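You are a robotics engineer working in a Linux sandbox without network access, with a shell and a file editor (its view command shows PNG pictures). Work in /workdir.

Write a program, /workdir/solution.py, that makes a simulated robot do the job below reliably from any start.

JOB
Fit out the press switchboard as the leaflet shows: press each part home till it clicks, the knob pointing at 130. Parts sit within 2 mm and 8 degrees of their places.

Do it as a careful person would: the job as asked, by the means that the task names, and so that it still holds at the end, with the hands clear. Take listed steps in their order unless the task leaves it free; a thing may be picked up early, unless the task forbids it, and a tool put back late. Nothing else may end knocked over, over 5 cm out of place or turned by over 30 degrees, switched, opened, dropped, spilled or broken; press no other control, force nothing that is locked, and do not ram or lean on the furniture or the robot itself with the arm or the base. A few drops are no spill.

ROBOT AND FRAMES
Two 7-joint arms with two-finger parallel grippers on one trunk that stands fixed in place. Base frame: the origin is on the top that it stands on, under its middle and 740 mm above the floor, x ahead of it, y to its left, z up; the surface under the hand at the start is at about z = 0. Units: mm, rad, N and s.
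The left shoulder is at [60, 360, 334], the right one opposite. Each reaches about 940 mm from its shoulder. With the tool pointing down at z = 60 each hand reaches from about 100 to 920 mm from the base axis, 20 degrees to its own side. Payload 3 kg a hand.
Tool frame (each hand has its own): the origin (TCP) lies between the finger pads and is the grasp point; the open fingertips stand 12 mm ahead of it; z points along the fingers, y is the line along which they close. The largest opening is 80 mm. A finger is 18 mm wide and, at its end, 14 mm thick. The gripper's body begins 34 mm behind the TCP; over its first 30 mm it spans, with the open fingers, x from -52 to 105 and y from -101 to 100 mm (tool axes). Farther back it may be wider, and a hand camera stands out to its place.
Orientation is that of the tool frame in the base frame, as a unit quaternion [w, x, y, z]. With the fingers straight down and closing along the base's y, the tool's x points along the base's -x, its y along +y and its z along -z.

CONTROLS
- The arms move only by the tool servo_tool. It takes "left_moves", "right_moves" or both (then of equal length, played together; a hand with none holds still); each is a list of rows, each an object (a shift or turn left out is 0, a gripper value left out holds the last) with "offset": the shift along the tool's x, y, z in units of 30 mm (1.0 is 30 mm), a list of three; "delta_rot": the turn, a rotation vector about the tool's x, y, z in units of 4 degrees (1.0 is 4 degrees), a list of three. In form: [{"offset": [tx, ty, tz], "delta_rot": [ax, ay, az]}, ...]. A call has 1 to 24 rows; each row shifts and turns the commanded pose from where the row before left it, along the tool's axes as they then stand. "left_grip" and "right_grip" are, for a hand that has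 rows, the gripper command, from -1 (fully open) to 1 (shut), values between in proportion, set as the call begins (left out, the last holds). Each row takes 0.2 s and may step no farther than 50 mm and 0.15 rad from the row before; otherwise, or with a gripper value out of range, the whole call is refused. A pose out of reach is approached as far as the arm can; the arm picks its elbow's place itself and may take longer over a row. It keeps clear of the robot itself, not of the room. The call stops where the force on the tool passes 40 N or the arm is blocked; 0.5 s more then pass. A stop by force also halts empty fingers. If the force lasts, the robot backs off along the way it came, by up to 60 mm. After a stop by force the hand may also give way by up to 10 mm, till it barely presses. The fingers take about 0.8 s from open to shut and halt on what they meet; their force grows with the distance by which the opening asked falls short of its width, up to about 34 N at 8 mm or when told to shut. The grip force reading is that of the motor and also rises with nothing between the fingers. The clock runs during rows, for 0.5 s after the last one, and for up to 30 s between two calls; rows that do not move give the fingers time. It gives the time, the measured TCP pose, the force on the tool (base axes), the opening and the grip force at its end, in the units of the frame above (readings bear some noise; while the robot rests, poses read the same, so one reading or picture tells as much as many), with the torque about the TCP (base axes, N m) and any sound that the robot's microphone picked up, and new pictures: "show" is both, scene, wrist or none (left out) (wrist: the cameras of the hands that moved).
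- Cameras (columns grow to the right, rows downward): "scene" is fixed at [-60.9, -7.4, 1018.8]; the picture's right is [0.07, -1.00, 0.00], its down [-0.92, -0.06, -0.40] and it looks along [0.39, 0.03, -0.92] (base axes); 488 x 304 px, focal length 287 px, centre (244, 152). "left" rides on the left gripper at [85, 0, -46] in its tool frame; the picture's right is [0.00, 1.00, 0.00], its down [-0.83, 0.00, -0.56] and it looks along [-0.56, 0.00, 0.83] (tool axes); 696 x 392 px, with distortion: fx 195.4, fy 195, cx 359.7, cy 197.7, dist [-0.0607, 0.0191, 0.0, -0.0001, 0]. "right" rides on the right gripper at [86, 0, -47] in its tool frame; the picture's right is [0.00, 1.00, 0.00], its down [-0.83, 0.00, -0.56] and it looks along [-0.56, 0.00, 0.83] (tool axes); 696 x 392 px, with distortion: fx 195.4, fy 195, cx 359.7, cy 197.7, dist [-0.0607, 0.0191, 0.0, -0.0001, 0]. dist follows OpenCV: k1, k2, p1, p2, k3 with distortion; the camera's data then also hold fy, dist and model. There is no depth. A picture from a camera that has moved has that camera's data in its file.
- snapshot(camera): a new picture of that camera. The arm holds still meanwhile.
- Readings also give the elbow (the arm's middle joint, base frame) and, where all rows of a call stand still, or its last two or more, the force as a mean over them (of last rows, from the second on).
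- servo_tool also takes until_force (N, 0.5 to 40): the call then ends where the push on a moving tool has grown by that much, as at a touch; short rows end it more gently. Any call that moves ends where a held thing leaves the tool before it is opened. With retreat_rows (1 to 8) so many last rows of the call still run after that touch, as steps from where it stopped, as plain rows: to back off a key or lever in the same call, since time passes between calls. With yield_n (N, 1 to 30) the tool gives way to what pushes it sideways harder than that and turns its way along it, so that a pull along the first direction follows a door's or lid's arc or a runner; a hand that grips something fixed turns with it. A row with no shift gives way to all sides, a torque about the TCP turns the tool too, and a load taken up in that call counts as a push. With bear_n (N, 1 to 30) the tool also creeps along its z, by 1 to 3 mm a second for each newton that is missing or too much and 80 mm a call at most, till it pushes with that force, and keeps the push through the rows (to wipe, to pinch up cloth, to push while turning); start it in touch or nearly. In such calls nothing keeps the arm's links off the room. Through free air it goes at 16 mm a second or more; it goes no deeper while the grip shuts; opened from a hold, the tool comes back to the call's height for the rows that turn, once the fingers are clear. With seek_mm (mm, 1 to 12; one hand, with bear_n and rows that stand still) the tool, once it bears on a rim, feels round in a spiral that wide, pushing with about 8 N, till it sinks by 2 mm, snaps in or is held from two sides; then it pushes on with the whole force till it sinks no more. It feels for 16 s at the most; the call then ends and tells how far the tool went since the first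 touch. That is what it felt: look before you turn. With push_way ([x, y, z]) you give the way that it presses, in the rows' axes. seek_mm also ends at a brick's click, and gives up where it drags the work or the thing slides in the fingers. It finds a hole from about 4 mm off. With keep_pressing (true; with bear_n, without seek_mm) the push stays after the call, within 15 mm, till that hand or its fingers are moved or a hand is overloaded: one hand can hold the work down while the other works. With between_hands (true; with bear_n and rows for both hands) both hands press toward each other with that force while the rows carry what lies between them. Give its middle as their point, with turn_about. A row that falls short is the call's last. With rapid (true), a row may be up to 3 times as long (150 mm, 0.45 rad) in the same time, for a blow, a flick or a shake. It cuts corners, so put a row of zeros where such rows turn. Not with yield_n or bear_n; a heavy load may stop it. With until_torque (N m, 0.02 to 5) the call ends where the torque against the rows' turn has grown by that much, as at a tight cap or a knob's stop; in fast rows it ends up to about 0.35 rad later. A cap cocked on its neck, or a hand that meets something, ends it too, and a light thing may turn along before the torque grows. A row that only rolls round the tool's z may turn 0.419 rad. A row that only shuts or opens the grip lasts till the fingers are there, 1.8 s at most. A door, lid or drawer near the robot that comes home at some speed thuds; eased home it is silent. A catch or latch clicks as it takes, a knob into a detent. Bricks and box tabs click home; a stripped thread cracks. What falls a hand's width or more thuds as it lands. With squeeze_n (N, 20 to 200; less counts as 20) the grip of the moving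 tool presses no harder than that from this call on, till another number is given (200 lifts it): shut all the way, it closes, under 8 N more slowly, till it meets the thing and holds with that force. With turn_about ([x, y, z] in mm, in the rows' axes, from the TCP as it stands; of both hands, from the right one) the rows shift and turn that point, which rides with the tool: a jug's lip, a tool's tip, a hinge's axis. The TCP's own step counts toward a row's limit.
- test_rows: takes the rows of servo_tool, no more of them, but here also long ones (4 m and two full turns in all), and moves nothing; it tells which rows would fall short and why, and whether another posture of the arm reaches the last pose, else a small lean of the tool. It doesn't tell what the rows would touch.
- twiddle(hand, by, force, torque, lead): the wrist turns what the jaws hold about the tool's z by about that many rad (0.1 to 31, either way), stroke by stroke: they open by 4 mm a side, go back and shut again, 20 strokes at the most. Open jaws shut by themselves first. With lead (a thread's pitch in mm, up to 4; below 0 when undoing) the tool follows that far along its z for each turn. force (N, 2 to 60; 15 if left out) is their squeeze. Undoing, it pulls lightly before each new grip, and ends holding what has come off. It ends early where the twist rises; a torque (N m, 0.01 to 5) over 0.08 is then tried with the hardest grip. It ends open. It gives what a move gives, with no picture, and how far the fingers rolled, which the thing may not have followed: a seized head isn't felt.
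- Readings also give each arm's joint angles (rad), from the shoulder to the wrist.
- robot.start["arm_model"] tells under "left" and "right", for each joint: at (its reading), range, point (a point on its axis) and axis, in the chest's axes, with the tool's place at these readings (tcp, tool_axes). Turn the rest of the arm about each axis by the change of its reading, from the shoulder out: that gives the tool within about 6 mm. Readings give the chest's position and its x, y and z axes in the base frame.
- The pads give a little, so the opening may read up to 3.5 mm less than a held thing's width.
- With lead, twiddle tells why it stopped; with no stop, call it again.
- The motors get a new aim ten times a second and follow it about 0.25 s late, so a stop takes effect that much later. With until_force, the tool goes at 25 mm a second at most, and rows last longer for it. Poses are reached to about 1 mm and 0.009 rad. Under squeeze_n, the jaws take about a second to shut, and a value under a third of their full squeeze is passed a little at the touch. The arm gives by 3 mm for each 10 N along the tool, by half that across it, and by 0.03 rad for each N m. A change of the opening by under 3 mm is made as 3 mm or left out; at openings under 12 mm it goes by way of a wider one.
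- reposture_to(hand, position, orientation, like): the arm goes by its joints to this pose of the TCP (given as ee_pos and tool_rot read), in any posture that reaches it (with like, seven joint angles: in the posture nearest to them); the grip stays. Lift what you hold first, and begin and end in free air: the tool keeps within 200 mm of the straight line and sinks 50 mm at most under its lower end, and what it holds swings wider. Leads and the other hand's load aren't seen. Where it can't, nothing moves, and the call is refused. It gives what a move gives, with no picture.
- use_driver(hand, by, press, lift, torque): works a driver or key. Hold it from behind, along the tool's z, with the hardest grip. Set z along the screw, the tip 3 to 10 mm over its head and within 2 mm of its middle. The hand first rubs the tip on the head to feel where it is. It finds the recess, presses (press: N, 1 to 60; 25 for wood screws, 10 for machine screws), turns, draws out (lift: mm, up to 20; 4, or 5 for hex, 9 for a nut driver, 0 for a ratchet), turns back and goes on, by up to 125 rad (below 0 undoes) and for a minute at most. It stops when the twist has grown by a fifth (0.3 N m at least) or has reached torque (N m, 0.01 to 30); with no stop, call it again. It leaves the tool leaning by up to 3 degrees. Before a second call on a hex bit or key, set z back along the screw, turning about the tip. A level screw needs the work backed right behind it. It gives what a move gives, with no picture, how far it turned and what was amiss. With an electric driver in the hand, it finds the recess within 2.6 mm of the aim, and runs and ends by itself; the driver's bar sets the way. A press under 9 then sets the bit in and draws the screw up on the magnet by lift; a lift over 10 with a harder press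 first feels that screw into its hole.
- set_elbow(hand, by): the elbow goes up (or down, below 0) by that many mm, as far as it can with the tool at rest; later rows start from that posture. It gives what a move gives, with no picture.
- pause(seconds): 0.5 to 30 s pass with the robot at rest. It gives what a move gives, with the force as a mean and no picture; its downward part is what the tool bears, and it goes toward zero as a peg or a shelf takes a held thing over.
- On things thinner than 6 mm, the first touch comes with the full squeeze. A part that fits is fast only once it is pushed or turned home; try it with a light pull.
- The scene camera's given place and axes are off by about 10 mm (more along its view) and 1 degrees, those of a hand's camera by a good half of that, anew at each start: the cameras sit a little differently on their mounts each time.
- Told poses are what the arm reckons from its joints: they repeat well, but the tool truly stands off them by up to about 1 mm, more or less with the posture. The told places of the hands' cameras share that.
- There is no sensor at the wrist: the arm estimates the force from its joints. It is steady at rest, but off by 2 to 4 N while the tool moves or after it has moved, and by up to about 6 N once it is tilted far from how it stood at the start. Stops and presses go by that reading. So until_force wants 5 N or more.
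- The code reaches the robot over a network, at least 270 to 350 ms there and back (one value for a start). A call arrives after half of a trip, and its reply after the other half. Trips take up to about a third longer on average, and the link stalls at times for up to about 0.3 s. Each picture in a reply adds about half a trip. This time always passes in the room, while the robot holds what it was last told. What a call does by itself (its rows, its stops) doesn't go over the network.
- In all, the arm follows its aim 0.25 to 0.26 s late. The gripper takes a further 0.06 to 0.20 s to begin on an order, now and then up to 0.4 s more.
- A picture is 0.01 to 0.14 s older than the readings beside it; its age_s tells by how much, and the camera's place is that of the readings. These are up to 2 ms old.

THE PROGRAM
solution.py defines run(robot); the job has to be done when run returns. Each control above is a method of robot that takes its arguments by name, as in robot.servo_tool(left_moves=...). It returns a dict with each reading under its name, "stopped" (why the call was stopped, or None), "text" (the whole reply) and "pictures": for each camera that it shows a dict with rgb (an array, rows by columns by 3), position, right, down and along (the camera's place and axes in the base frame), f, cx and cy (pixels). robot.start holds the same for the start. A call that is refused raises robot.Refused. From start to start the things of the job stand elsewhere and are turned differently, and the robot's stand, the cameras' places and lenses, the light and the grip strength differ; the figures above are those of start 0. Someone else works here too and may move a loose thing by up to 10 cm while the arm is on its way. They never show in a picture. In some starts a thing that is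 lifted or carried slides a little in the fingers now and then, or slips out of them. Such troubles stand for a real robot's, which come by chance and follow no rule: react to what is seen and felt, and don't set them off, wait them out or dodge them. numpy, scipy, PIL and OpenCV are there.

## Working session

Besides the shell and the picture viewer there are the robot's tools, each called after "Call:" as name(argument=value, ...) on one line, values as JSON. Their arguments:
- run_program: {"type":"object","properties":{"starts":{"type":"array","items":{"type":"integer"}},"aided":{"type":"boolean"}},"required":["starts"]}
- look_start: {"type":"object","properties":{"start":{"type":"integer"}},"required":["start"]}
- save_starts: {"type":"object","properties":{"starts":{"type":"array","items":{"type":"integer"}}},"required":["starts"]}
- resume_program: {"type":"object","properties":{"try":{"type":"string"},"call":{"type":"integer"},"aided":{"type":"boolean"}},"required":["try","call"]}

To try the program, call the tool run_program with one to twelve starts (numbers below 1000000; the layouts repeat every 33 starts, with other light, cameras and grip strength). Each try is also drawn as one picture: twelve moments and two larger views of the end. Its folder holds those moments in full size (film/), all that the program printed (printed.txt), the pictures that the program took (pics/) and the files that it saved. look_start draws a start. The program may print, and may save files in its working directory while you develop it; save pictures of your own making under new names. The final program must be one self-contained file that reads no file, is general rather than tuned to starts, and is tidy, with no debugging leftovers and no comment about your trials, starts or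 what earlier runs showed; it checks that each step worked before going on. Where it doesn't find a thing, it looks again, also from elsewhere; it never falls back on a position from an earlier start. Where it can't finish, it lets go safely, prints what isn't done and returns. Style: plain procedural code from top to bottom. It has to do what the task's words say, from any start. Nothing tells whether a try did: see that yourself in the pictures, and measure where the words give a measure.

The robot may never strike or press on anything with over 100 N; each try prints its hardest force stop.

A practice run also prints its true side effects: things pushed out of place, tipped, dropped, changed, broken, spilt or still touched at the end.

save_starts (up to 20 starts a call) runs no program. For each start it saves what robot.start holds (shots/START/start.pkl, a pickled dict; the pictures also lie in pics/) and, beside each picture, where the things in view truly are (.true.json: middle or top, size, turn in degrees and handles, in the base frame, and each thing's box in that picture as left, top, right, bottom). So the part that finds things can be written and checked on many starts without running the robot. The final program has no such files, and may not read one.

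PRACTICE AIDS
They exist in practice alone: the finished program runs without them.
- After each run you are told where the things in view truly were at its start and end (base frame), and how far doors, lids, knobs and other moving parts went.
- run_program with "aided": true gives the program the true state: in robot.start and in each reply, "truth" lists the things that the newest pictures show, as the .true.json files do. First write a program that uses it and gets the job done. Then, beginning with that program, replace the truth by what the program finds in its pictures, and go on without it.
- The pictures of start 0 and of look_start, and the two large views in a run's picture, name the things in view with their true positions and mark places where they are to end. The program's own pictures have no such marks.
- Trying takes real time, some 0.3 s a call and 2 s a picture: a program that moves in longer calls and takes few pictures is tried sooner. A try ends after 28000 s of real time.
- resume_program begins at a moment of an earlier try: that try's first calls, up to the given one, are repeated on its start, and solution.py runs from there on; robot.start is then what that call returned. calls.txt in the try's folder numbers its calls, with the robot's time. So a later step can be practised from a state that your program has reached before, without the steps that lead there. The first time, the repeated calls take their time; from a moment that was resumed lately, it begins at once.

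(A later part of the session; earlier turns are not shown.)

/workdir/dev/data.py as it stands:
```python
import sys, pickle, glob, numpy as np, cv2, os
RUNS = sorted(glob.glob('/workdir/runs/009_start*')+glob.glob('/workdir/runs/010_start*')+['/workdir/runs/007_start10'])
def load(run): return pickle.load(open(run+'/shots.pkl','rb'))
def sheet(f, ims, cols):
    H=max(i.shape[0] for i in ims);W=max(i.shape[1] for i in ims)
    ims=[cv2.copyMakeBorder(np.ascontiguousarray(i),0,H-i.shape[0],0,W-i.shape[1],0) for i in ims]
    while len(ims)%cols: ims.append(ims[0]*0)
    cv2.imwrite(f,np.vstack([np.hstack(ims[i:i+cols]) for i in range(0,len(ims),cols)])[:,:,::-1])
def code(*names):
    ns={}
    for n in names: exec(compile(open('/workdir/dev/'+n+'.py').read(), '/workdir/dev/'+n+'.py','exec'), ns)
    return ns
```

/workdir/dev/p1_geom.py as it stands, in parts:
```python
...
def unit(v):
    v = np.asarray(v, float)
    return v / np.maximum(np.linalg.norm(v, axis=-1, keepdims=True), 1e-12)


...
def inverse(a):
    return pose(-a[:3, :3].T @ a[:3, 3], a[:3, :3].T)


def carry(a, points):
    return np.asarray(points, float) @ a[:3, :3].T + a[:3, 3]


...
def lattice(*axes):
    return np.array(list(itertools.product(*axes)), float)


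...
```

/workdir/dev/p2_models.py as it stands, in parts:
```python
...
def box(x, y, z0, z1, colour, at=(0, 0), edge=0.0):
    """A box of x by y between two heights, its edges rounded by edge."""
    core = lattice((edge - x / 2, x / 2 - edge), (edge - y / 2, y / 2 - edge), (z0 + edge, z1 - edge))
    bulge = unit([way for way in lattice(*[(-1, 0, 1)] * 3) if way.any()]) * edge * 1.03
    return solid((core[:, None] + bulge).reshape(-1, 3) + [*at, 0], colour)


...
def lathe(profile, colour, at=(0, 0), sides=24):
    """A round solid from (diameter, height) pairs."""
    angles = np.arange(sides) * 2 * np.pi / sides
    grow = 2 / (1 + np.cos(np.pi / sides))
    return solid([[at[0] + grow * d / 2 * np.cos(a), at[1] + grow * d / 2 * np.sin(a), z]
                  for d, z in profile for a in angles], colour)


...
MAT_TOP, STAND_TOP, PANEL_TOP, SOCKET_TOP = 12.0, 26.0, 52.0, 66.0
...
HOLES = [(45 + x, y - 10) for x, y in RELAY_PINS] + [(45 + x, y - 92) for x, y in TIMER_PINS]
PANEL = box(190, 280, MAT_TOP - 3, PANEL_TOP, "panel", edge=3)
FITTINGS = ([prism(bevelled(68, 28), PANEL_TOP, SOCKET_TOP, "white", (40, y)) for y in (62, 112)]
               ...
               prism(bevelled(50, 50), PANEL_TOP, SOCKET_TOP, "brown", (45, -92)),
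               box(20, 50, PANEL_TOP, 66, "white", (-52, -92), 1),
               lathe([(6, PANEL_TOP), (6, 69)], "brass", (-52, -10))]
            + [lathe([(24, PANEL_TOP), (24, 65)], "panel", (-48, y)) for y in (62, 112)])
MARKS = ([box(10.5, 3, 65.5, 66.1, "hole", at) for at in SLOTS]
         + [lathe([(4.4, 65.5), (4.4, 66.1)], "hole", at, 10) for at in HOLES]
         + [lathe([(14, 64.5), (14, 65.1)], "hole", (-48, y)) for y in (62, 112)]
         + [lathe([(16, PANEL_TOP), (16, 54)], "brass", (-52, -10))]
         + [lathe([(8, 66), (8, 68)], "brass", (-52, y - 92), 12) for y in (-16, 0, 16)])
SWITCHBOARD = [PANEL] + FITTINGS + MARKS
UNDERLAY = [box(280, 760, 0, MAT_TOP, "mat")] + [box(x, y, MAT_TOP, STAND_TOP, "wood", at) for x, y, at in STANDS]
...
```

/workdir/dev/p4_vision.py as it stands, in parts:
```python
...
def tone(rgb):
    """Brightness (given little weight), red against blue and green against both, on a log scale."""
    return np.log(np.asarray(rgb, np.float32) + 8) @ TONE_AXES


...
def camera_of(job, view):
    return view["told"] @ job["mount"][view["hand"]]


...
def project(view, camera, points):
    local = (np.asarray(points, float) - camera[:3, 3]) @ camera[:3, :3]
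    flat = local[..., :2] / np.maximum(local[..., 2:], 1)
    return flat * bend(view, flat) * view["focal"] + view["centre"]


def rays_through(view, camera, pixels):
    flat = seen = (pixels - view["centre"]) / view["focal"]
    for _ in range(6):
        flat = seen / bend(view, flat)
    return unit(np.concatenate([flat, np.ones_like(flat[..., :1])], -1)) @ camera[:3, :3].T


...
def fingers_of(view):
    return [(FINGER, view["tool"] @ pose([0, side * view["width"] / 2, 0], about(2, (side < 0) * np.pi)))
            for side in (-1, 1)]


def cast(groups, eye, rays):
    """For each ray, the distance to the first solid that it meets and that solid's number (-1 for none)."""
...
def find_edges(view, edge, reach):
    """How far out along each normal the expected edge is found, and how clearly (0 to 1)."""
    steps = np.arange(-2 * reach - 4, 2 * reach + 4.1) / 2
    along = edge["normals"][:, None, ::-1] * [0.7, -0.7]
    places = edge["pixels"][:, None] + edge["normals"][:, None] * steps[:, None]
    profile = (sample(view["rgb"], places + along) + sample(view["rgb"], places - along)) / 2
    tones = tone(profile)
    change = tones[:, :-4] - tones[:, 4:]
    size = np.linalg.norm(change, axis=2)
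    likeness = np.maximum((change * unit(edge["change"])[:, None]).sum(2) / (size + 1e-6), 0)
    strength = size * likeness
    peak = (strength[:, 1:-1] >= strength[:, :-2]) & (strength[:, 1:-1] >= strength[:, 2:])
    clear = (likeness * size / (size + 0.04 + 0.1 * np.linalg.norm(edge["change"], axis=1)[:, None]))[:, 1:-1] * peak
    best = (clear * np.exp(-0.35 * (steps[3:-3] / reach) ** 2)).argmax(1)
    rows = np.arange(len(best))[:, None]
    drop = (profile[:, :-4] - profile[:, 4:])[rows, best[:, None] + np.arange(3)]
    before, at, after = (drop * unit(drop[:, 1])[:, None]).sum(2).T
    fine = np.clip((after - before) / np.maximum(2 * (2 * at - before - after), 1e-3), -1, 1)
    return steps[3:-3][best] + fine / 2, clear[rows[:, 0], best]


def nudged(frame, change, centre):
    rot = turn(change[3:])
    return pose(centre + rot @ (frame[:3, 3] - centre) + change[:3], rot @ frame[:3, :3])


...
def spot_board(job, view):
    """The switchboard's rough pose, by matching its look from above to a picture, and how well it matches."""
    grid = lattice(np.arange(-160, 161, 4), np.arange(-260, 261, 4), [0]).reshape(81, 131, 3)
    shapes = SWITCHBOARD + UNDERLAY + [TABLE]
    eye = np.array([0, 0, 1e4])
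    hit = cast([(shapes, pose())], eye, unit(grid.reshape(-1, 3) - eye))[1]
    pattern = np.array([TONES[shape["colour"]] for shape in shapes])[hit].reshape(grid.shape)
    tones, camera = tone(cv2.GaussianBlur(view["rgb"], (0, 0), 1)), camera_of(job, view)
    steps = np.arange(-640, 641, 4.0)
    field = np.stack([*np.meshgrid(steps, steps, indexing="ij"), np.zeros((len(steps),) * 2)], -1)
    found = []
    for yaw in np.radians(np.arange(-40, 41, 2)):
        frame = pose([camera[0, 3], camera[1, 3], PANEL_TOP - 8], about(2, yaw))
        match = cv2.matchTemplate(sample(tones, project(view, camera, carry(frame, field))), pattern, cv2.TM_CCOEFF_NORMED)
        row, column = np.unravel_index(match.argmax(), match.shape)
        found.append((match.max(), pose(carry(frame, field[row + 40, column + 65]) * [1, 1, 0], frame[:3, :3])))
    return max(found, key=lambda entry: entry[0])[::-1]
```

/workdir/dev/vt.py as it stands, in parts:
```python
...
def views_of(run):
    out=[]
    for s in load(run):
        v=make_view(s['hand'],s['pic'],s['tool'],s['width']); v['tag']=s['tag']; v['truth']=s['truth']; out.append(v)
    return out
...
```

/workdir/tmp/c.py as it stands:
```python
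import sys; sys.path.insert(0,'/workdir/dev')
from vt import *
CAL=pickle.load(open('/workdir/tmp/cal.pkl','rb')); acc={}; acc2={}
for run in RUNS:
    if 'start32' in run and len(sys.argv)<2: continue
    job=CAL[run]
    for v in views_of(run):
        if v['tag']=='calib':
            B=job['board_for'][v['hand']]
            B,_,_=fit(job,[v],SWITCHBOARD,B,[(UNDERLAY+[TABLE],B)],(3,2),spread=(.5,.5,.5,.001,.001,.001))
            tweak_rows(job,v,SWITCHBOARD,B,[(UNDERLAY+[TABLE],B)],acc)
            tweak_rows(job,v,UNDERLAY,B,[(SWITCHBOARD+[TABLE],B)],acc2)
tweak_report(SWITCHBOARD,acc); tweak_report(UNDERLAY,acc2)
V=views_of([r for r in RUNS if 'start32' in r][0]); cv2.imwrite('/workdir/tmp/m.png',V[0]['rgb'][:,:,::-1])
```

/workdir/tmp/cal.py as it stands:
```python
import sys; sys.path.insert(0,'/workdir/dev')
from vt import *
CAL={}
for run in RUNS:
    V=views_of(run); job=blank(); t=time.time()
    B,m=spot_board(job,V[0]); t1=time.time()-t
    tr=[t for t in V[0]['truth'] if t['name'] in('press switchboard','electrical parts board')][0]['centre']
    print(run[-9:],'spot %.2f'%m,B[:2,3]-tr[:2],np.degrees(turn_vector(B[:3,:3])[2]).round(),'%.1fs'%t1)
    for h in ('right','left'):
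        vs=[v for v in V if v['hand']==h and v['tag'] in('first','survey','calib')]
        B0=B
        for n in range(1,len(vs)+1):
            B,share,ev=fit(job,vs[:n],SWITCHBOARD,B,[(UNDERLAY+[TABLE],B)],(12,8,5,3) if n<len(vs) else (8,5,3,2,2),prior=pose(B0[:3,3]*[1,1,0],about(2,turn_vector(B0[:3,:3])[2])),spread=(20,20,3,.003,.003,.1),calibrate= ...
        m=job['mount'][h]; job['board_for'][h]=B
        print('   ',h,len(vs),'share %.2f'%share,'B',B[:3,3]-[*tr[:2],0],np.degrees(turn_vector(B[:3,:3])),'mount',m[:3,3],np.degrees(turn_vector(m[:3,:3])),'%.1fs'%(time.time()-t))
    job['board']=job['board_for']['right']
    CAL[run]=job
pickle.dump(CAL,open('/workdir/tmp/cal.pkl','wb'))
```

View /workdir/tmp/m.png

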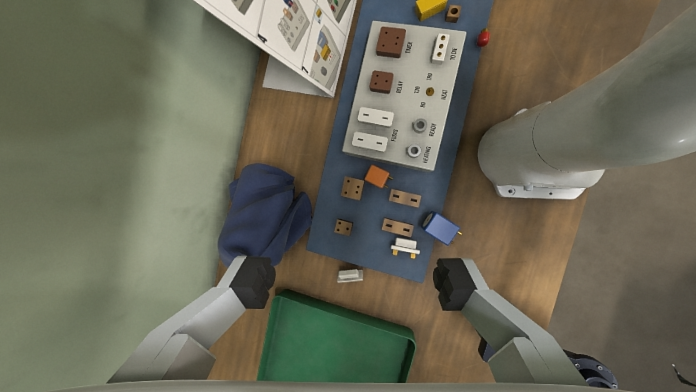

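```bash
cd /workdir && python3 - <<'E'
import re
p='dev/p4_vision.py'; s=open(p).read()
a=s.index("    tones = tone(profile)\n"); b=s.index("def nudged")
s=s[:a]+'''    tones = tone(profile)
    change, drop = tones[:, :-4] - tones[:, 4:], np.linalg.norm(profile[:, :-4] - profile[:, 4:], axis=2)
    size = np.linalg.norm(change, axis=2)
    likeness = np.maximum((change * unit(edge["change"])[:, None]).sum(2) / (size + 1e-6), 0)
    peak = (drop[:, 1:-1] >= drop[:, :-2]) & (drop[:, 1:-1] >= drop[:, 2:])
    clear = (likeness * size / (size + 0.04 + 0.1 * np.linalg.norm(edge["change"], axis=1)[:, None]))[:, 1:-1] * peak
    best = (clear * np.exp(-0.35 * (steps[3:-3] / reach) ** 2)).argmax(1)
    before, at, after = np.take_along_axis(drop, best[:, None] + np.arange(3), 1).T
    fine = np.clip((after - before) / np.maximum(2 * (2 * at - before - after), 1e-3), -0.5, 0.5)
    return steps[3:-3][best] + fine / 2, clear[np.arange(len(best)), best]


'''+s[b:]
s=s.replace("lattice(np.arange(-160, 161, 4), np.arange(-260, 261, 4), [0]).reshape(81, 131, 3)","lattice(np.arange(-120, 121, 4), np.arange(-168, 169, 4), [0]).reshape(61, 85, 3)")
s=s.replace("field[row + 40, column + 65]","field[row + 30, column + 42]").replace("PANEL_TOP - 8]","PANEL_TOP]")
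open(p,'w').write(s)
p='dev/p2_models.py'; s=open(p).read()
s=s.replace("lathe([(6, PANEL_TOP), (6, 69)]","lathe([(6, PANEL_TOP), (6, 65)]").replace("lathe([(16, PANEL_TOP), (16, 54)]","lathe([(15, PANEL_TOP), (15, 54)]").replace("lathe([(8, 66), (8, 68)]","lathe([(8, 66), (8, 67.4)]")
open(p,'w').write(s)
E
python3 tmp/cal.py | cut -c1-140 | awk 'NR%3!=0'; python3 tmp/c.py 1 2>/dev/null| cut -c1-150
```

```text
7_start10 spot 0.79 [ -0.7 -13.8] 0.0 0.7s
    right 6 share 0.51 B [0.91 0.26 0.77] [0.01 0.15 0.1 ] mount [-2.54  3.66  9.41] [-0.17 -0.07  0.23] 1.3s
9_start21 spot 0.87 [-4.2 -5.7] 0.0 0.6s
    right 6 share 0.51 B [0.71 0.95 1.81] [-0.05  0.11  0.23] mount [ 1.87  0.67 -0.78] [-0.43 -0.31 -0.44] 1.2s
09_start5 spot 0.80 [-2.7 -4.6] 0.0 0.6s
    right 6 share 0.54 B [ 0.27 -0.32  0.73] [0.04 0.14 0.06] mount [-0.76 -0.69  2.57] [ 0.    0.1  -0.52] 1.2s
09_start6 spot 0.70 [2.1 5. ] 0.0 0.6s
    right 6 share 0.54 B [-0.16  0.26  0.47] [-0.04  0.14 -0.09] mount [-2.34  0.94  8.03] [-0.08  0.36 -0.53] 1.2s
0_start16 spot 0.85 [-4.3 -0.5] 0.0 0.6s
    right 6 share 0.46 B [1.14 0.17 1.01] [ 0.06 -0.02  0.14] mount [-3.98  1.67 -4.86] [ 0.17 -0.01 -0.04] 1.2s
0_start17 spot 0.74 [ -5.  -12.6] 0.0 0.6s
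    right 6 share 0.47 B [-0.02 -0.87  0.45] [-0.08  0.13 -0.07] mount [ 0.44  7.45 -4.26] [-0.15 -0.18 -0.32] 1.1s
0_start19 spot 0.74 [ -6.  -12.9] 0.0 0.6s
    right 6 share 0.53 B [-0.7  -0.3   0.83] [-0.04  0.06  0.07] mount [-1.04  5.04  0.23] [-1.16  0.02  0.11] 1.2s
10_start2 spot 0.68 [ -0.1 -23.9] 0.0 0.6s
    right 6 share 0.49 B [ 1.02 -0.13  0.89] [-0.04  0.06  0.06] mount [-4.26  9.14  3.49] [-0.72  0.19 -0.52] 1.2s
0_start22 spot 0.86 [ 6.4 -2.5] 0.0 0.6s
    right 6 share 0.55 B [-0.44 -0.35  0.81] [ 0.04  0.11 -0.08] mount [ 5.2  -1.2  -3.96] [-0.19  0.2   0.5 ] 1.2s
0_start29 spot 0.72 [-3.21  3.53] 2.0 0.6s
    right 6 share 0.51 B [0.18 0.62 1.18] [ 0.05  0.08 -0.01] mount [-6.    0.8   9.51] [-0.06  0.79  0.32] 1.2s
0_start32 spot 0.73 [ 1.2 -8.1] 0.0 0.6s
    right 6 share 0.55 B [1.13 0.21 1.05] [0.07 0.06 0.07] mount [2.82 4.1  2.73] [-0.41 -0.12 -0.38] 1.2s
10_start9 spot 0.73 [ 6.4 -4.3] 0.0 0.7s
    right 6 share 0.51 B [-1.41  0.21  0.88] [0.03 0.06 0.11] mount [-0.25  3.77  7.71] [-0.24  0.51 -1.03] 1.3s
 0 panel  n= 8227 at [-0.01  0.01] size [190.26 280.11] z [11.07 52.07]   d [-0.01  0.01  0.08 -0.07  2.16 -0.02] mad 0.11
 1 white  n= 6791 at [40.   62.08] size [67.67 27.63] z [52.3  66.01]   d [ 0.    0.08 -0.33 -0.37  0.3   0.01] mad 0.17
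 2 white  n= 6485 at [ 40.04 112.08] size [67.76 27.84] z [56.33 66.05]   d [ 0.04  0.08 -0.24 -0.16  4.33  0.05] mad 0.21
 3 brown  n= 5970 at [ 45.03 -10.06] size [41.99 36.09] z [52.27 65.35]   d [ 0.03 -0.06 -0.01  0.09  0.27 -0.65] mad 0.15
 4 brown  n= 7645 at [ 45.   -92.11] size [49.91 49.97] z [52.04 65.74]   d [-0.   -0.11 -0.09 -0.03  0.04 -0.26] mad 0.17
 5 white  n= 6245 at [-52.19 -92.49] size [21.35 49.9 ] z [51.89 65.61]   d [-0.19 -0.49  1.29 -0.16 -0.08 -0.42] mad 0.29
 6 brass  n=  483 at [-52.04 -10.03] size [6.39 6.09] z [52.   64.41]   d [-0.04 -0.03  0.36  0.06 -0.   -0.59] mad 0.27
 8 panel  n=  158 at [-48.48 112.22] size [24.81 23.98] z [52.  65.2]   d [-0.48  0.22  0.71 -0.12 -0.    0.2 ] mad 0.24
 9 hole   n= 1041 at [20.9  62.08] size [10.57  2.89] z [65.5  65.97]   d [-0.1   0.08  0.07 -0.11  0.   -0.13] mad 0.11
10 hole   n= 1029 at [58.9  62.05] size [10.62  2.89] z [65.5  66.05]   d [-0.1   0.05  0.12 -0.11  0.   -0.05] mad 0.11
11 hole   n= 1116 at [ 21.   112.11] size [10.7   2.94] z [65.5  65.99]   d [ 0.    0.11  0.2  -0.06  0.   -0.11] mad 0.13
12 hole   n= 1090 at [ 59.   112.11] size [10.64  2.91] z [65.5  66.02]   d [ 0.    0.11  0.14 -0.09  0.   -0.08] mad 0.14
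13 hole   n=  142 at [54.87 -1.99] size [4.28 4.05] z [65.5  66.06]   d [-0.13  0.01 -0.23 -0.24  0.   -0.04] mad 0.17
14 hole   n=  155 at [ 54.86 -18.  ] size [4.24 3.98] z [65.5  66.04]   d [-0.14  0.   -0.27 -0.31  0.   -0.06] mad 0.17
15 hole   n=  176 at [ 34.83 -10.02] size [4.14 3.95] z [65.5 66. ]   d [-0.17 -0.02 -0.37 -0.34  0.   -0.1 ] mad 0.15
16 hole   n=  169 at [ 56.82 -79.04] size [3.95 3.73] z [65.5  66.26]   d [-0.18 -0.04 -0.56 -0.56  0.    0.16] mad 0.14
17 hole   n=  144 at [  56.87 -105.07] size [4.13 3.86] z [65.5 66.3]   d [-0.13 -0.07 -0.38 -0.43  0.    0.2 ] mad 0.17
18 hole   n=  156 at [ 32.87 -86.06] size [3.97 3.75] z [65.5  66.24]   d [-0.13 -0.06 -0.54 -0.54  0.    0.14] mad 0.17
19 hole   n=  176 at [ 32.84 -98.11] size [4.11 3.87] z [65.5 66.2]   d [-0.16 -0.11 -0.4  -0.42  0.    0.1 ] mad 0.18
20 hole   n= 1832 at [-48.4   62.16] size [13.09 13.33] z [64.5  65.46]   d [-0.4   0.16 -0.97 -0.73  0.    0.36] mad 0.25
21 hole   n= 1901 at [-48.03 112.23] size [13.95 13.83] z [64.5  65.84]   d [-0.03  0.23 -0.11 -0.23  0.    0.74] mad 0.32
22 brass  n= 1677 at [-52.02 -10.02] size [15.47 15.66] z [51.36 54.27]   d [-0.02 -0.02  0.4   0.6  -0.64  0.27] mad 0.19
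23 brass  n= 1210 at [ -52.28 -108.01] size [8.33 8.26] z [66.13 67.53]   d [-0.28 -0.01  0.19  0.12  0.13  0.13] mad 0.21
24 brass  n= 1178 at [-52.29 -91.99] size [8.28 8.26] z [66.13 67.59]   d [-0.29  0.01  0.14  0.12  0.13  0.19] mad 0.21
25 brass  n= 1152 at [-52.31 -75.97] size [8.28 8.15] z [66.05 67.56]   d [-0.31  0.03  0.14  0.01  0.05  0.16] mad 0.21
 0 mat    n= 2472 at [-0.15 -0.2 ] size [279.36 761.05] z [ 0.   10.88]   d [-0.15 -0.2  -0.64  1.05  0.   -1.12] mad 0.24
 1 wood   n= 1848 at [ 60.08 300.51] size [35.56 29.26] z [11.45 25.68]   d [ 0.08  0.51 -0.44 -0.74 -0.55 -0.32] mad 0.20
 2 wood   n= 3173 at [ 60.23 210.25] size [44.12 43.77] z [11.54 25.89]   d [ 0.23  0.25  0.12 -0.23 -0.46 -0.11] mad 0.20
 3 wood   n= 3951 at [-55.01 205.14] size [63.58 25.67] z [11.86 25.81]   d [-0.01  0.14 -0.42 -0.33 -0.14 -0.19] mad 0.15
 4 wood   n= 3105 at [-54.97 270.42] size [63.54 25.39] z [11.67 25.63]   d [ 0.03  0.42 -0.46 -0.61 -0.33 -0.37] mad 0.15
 5 wood   n= 1692 at [ -64.97 -200.19] size [23.51 23.89] z [12.08 25.78]   d [ 0.03 -0.19 -0.49 -0.11  0.08 -0.22] mad 0.20
 6 wood   n= 1362 at [ -65.04 -260.38] size [23.6  23.61] z [11.84 25.84]   d [-0.04 -0.38 -0.4  -0.39 -0.16 -0.16] mad 0.18
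```

```bash
cd /workdir && python3 - <<'E'
p='dev/p2_models.py'; s=open(p).read()
s=s.replace("lathe([(6, PANEL_TOP), (6, 65)]","lathe([(6, PANEL_TOP), (6, 64.5)]").replace("lathe([(15, PANEL_TOP), (15, 54)]","lathe([(15.6, PANEL_TOP), (15.6, 54.2)]").replace("lathe([(8, 66), (8, 67.4)]","lathe([(8.2, 66), (8.2, 67.6)]")
s=s.replace("lathe([(4.4, 65.5), (4.4, 66.1)]","lathe([(4, 65.5), (4, 66.1)]").replace("box(20, 50, PANEL_TOP, 66,","box(21.5, 50, PANEL_TOP, 66,").replace("MAT_TOP - 3","MAT_TOP - 1").replace("lathe([(14, 64.5), (14, 65.1)]","lathe([(13.6, 64.5), (13.6, 65.4)]")
open(p,'w').write(s)
E
python3 tmp/cal.py >/dev/null; python3 -c "import matplotlib" ; cat > tmp/d.py <<'E'
import sys; sys.path.insert(0,'/workdir/dev')
from vt import *
CAL=pickle.load(open('/workdir/tmp/cal.pkl','rb'))
rows={}
for run in RUNS:
    job=CAL[run]
    for v in views_of(run):
        B=job['board_for'][v['hand']]; cam=camera_of(job,v)
        px=lattice(np.arange(4,696,6),np.arange(4,392,6)); r=rays_through(v,cam,px)
        groups=[(SWITCHBOARD+UNDERLAY+[TABLE],B)]+fingers_of(v); col=np.array([s['colour'] for g,_ in groups for s in g]+['none'])
        d,hit=cast(groups,cam[:3,3],r); P=carry(inverse(B),cam[:3,3]+r*np.minimum(d,1e4)[:,None])
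        ok=(P[:,0]>-220)&(P[:,0]<135)&(abs(P[:,1])<460)&(px[:,1]<340)
        T=tone(v['rgb'][px[:,1].astype(int),px[:,0].astype(int)])
        m={c:np.median(T[ok&(col[hit]==c)],0) if (ok&(col[hit]==c)).sum()>12 else np.full(3,np.nan) for c in ('mat','wood','panel','brown','white','brass')}
        for c in m: rows.setdefault(c,[]).append(m[c])
rows={c:np.array(a) for c,a in rows.items()}
for c,a in rows.items(): print(c,np.nanmean(a,0),np.nanstd(a,0),'nominal',TONES[c],'minus mat',np.nanmean(a-rows['mat'],0),np.nanstd(a-rows['mat'],0),'minus avg',np.nanstd(a-(rows['mat']+rows['wood'])/2,0))
E
python3 tmp/d.py
```

```text
mat [ 1.49 -0.16  0.04] [0.08 0.05 0.02] nominal [ 1.61 -0.29  0.02] minus mat [0. 0. 0.] [0. 0. 0.] minus avg [0.03 0.02 0.01]
wood [1.57 0.39 0.08] [0.08 0.06 0.02] nominal [1.67 0.45 0.05] minus mat [0.08 0.55 0.04] [0.07 0.03 0.01] minus avg [0.03 0.02 0.01]
panel [1.66 0.11 0.07] [0.12 0.05 0.02] nominal [1.82 0.05 0.05] minus mat [0.17 0.27 0.03] [0.11 0.02 0.01] minus avg [0.1  0.02 0.01]
brown [1.45 0.42 0.01] [0.08 0.07 0.02] nominal [ 1.53  0.51 -0.08] minus mat [-0.05  0.57 -0.03] [0.08 0.05 0.02] minus avg [0.07 0.05 0.02]
white [1.75 0.12 0.06] [0.1  0.05 0.02] nominal [1.89 0.04 0.03] minus mat [0.26 0.27 0.02] [0.09 0.02 0.02] minus avg [0.09 0.02 0.02]
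brass [1.52 0.7  0.3 ] [0.18 0.25 0.1 ] nominal [1.65 0.83 0.35] minus mat [0.03 0.86 0.26] [0.2  0.23 0.1 ] minus avg [0.19 0.23 0.1 ]Traceback (most recent call last):
  File "<string>", line 1, in <module>
    import matplotlib
ModuleNotFoundError: No module named 'matplotlib'
```

```bash
cd /workdir && cat > tmp/d.py <<'E'
import sys; sys.path.insert(0,'/workdir/dev')
from vt import *
CAL=pickle.load(open('/workdir/tmp/cal.pkl','rb'))
ref={'mat':np.array([1.49,-.27,0]),'wood':np.array([1.57,.28,.04]),'panel':np.array([1.66,0,.03])}
S={}
for run in RUNS:
    job=CAL[run]
    for v in views_of(run):
        B=job['board_for'][v['hand']]; cam=camera_of(job,v)
        px=lattice(np.arange(4,696,6),np.arange(4,392,6)); r=rays_through(v,cam,px)
        groups=[(SWITCHBOARD+UNDERLAY+[TABLE],B)]+fingers_of(v); col=np.array([s['colour'] for g,_ in groups for s in g]+['none'])
        d,hit=cast(groups,cam[:3,3],r); P=carry(inverse(B),cam[:3,3]+r*np.minimum(d,1e4)[:,None])
        ok=(P[:,0]>-220)&(P[:,0]<135)&(abs(P[:,1])<460)&(px[:,1]<340)
        TT=tone(cv2.GaussianBlur(v['rgb'],(0,0),.8)); T=TT[px[:,1].astype(int),px[:,0].astype(int)]
        off=np.median(np.vstack([T[ok&(col[hit]==c)]-ref[c] for c in ref]),0)
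        for c in ('mat','wood'): S.setdefault(c,[]).append(T[ok&(col[hit]==c)]-off)
        if isinstance(v['tag'],tuple):
            n,c=v['tag']
            if not any(t['name']==n and tuple(t['centre'])==c for t in v['truth']): continue
            rad={'press timer':20,'heater relay':14,'heat knob':10}.get(n,7)
            u=project(v,cam,c); R=rad*195/np.linalg.norm(cam[:3,3]-c)
            yy,xx=np.mgrid[:392,:696]; m=np.hypot(xx-u[0],yy-u[1])<R
            S.setdefault(n,[]).append(TT[m]-off)
ims=[]
for n,a in S.items():
    a=np.vstack(a); two=[]
    for j,lo in ((2,-1),(0,.4)):
        H=np.histogram2d(a[:,j],a[:,1],(200,260),((lo,lo+2),(-1.1,1.5)))[0]
        im=cv2.applyColorMap((255*(H/H.max())**.3).astype(np.uint8),cv2.COLORMAP_INFERNO)[::-1,:,::-1].copy()
        for x in (-1,-.5,0,.5,1): cv2.line(im,(int((x+1.1)*100),0),(int((x+1.1)*100),200),(70,70,70),1)
        for y in np.arange(-1,2.5,.5): cv2.line(im,(0,int(200-(y-lo)*100)),(260,int(200-(y-lo)*100)),(70,70,70),1); cv2.putText(im,'%.1f'%y,(0,int(200-(y-lo)*100)),0,.3,(0,255,0),1)
        two.append(im)
    im=np.vstack(two); cv2.putText(im,n,(30,12),0,.45,(255,255,255),1); ims.append(im); print(n,np.percentile(a,[5,25,50,75,95],axis=0).T.round(2).tolist())
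sheet('/workdir/tmp/m.png',ims,5)
E
python3 tmp/d.py
```

```text
mat [[1.27, 1.43, 1.49, 1.54, 1.62], [-0.32, -0.29, -0.27, -0.25, 0.02], [-0.03, -0.01, -0.0, 0.01, 0.08]]
wood [[1.3, 1.49, 1.56, 1.62, 1.71], [0.03, 0.24, 0.28, 0.32, 0.4], [-0.01, 0.03, 0.04, 0.06, 0.1]]
fuse carrier [[1.55, 1.66, 1.75, 1.82, 1.88], [-0.04, -0.02, -0.0, 0.01, 0.04], [-0.01, 0.01, 0.02, 0.03, 0.07]]
press timer [[1.27, 1.45, 1.53, 1.6, 1.69], [-0.77, -0.7, -0.61, -0.49, -0.32], [-0.09, -0.07, -0.05, -0.02, 0.03]]
red pilot lamp [[1.17, 1.3, 1.4, 1.51, 1.75], [0.3, 0.7, 0.88, 1.0, 1.27], [-0.58, -0.5, -0.38, -0.02, 0.37]]
green pilot lamp [[1.2, 1.34, 1.42, 1.52, 1.72], [-0.41, -0.3, -0.19, 0.26, 0.83], [0.26, 0.47, 0.64, 0.79, 0.91]]
heat knob [[1.11, 1.25, 1.34, 1.49, 1.62], [-0.07, -0.05, -0.02, 0.01, 0.09], [-0.03, -0.01, 0.0, 0.02, 0.06]]
terminal cover [[1.44, 1.52, 1.55, 1.65, 1.72], [0.46, 0.68, 1.06, 1.2, 1.3], [0.2, 0.33, 0.58, 0.68, 0.74]]
heater relay [[1.29, 1.41, 1.49, 1.61, 1.75], [0.3, 0.68, 0.87, 1.03, 1.18], [-0.07, 0.04, 0.14, 0.22, 0.32]]
```

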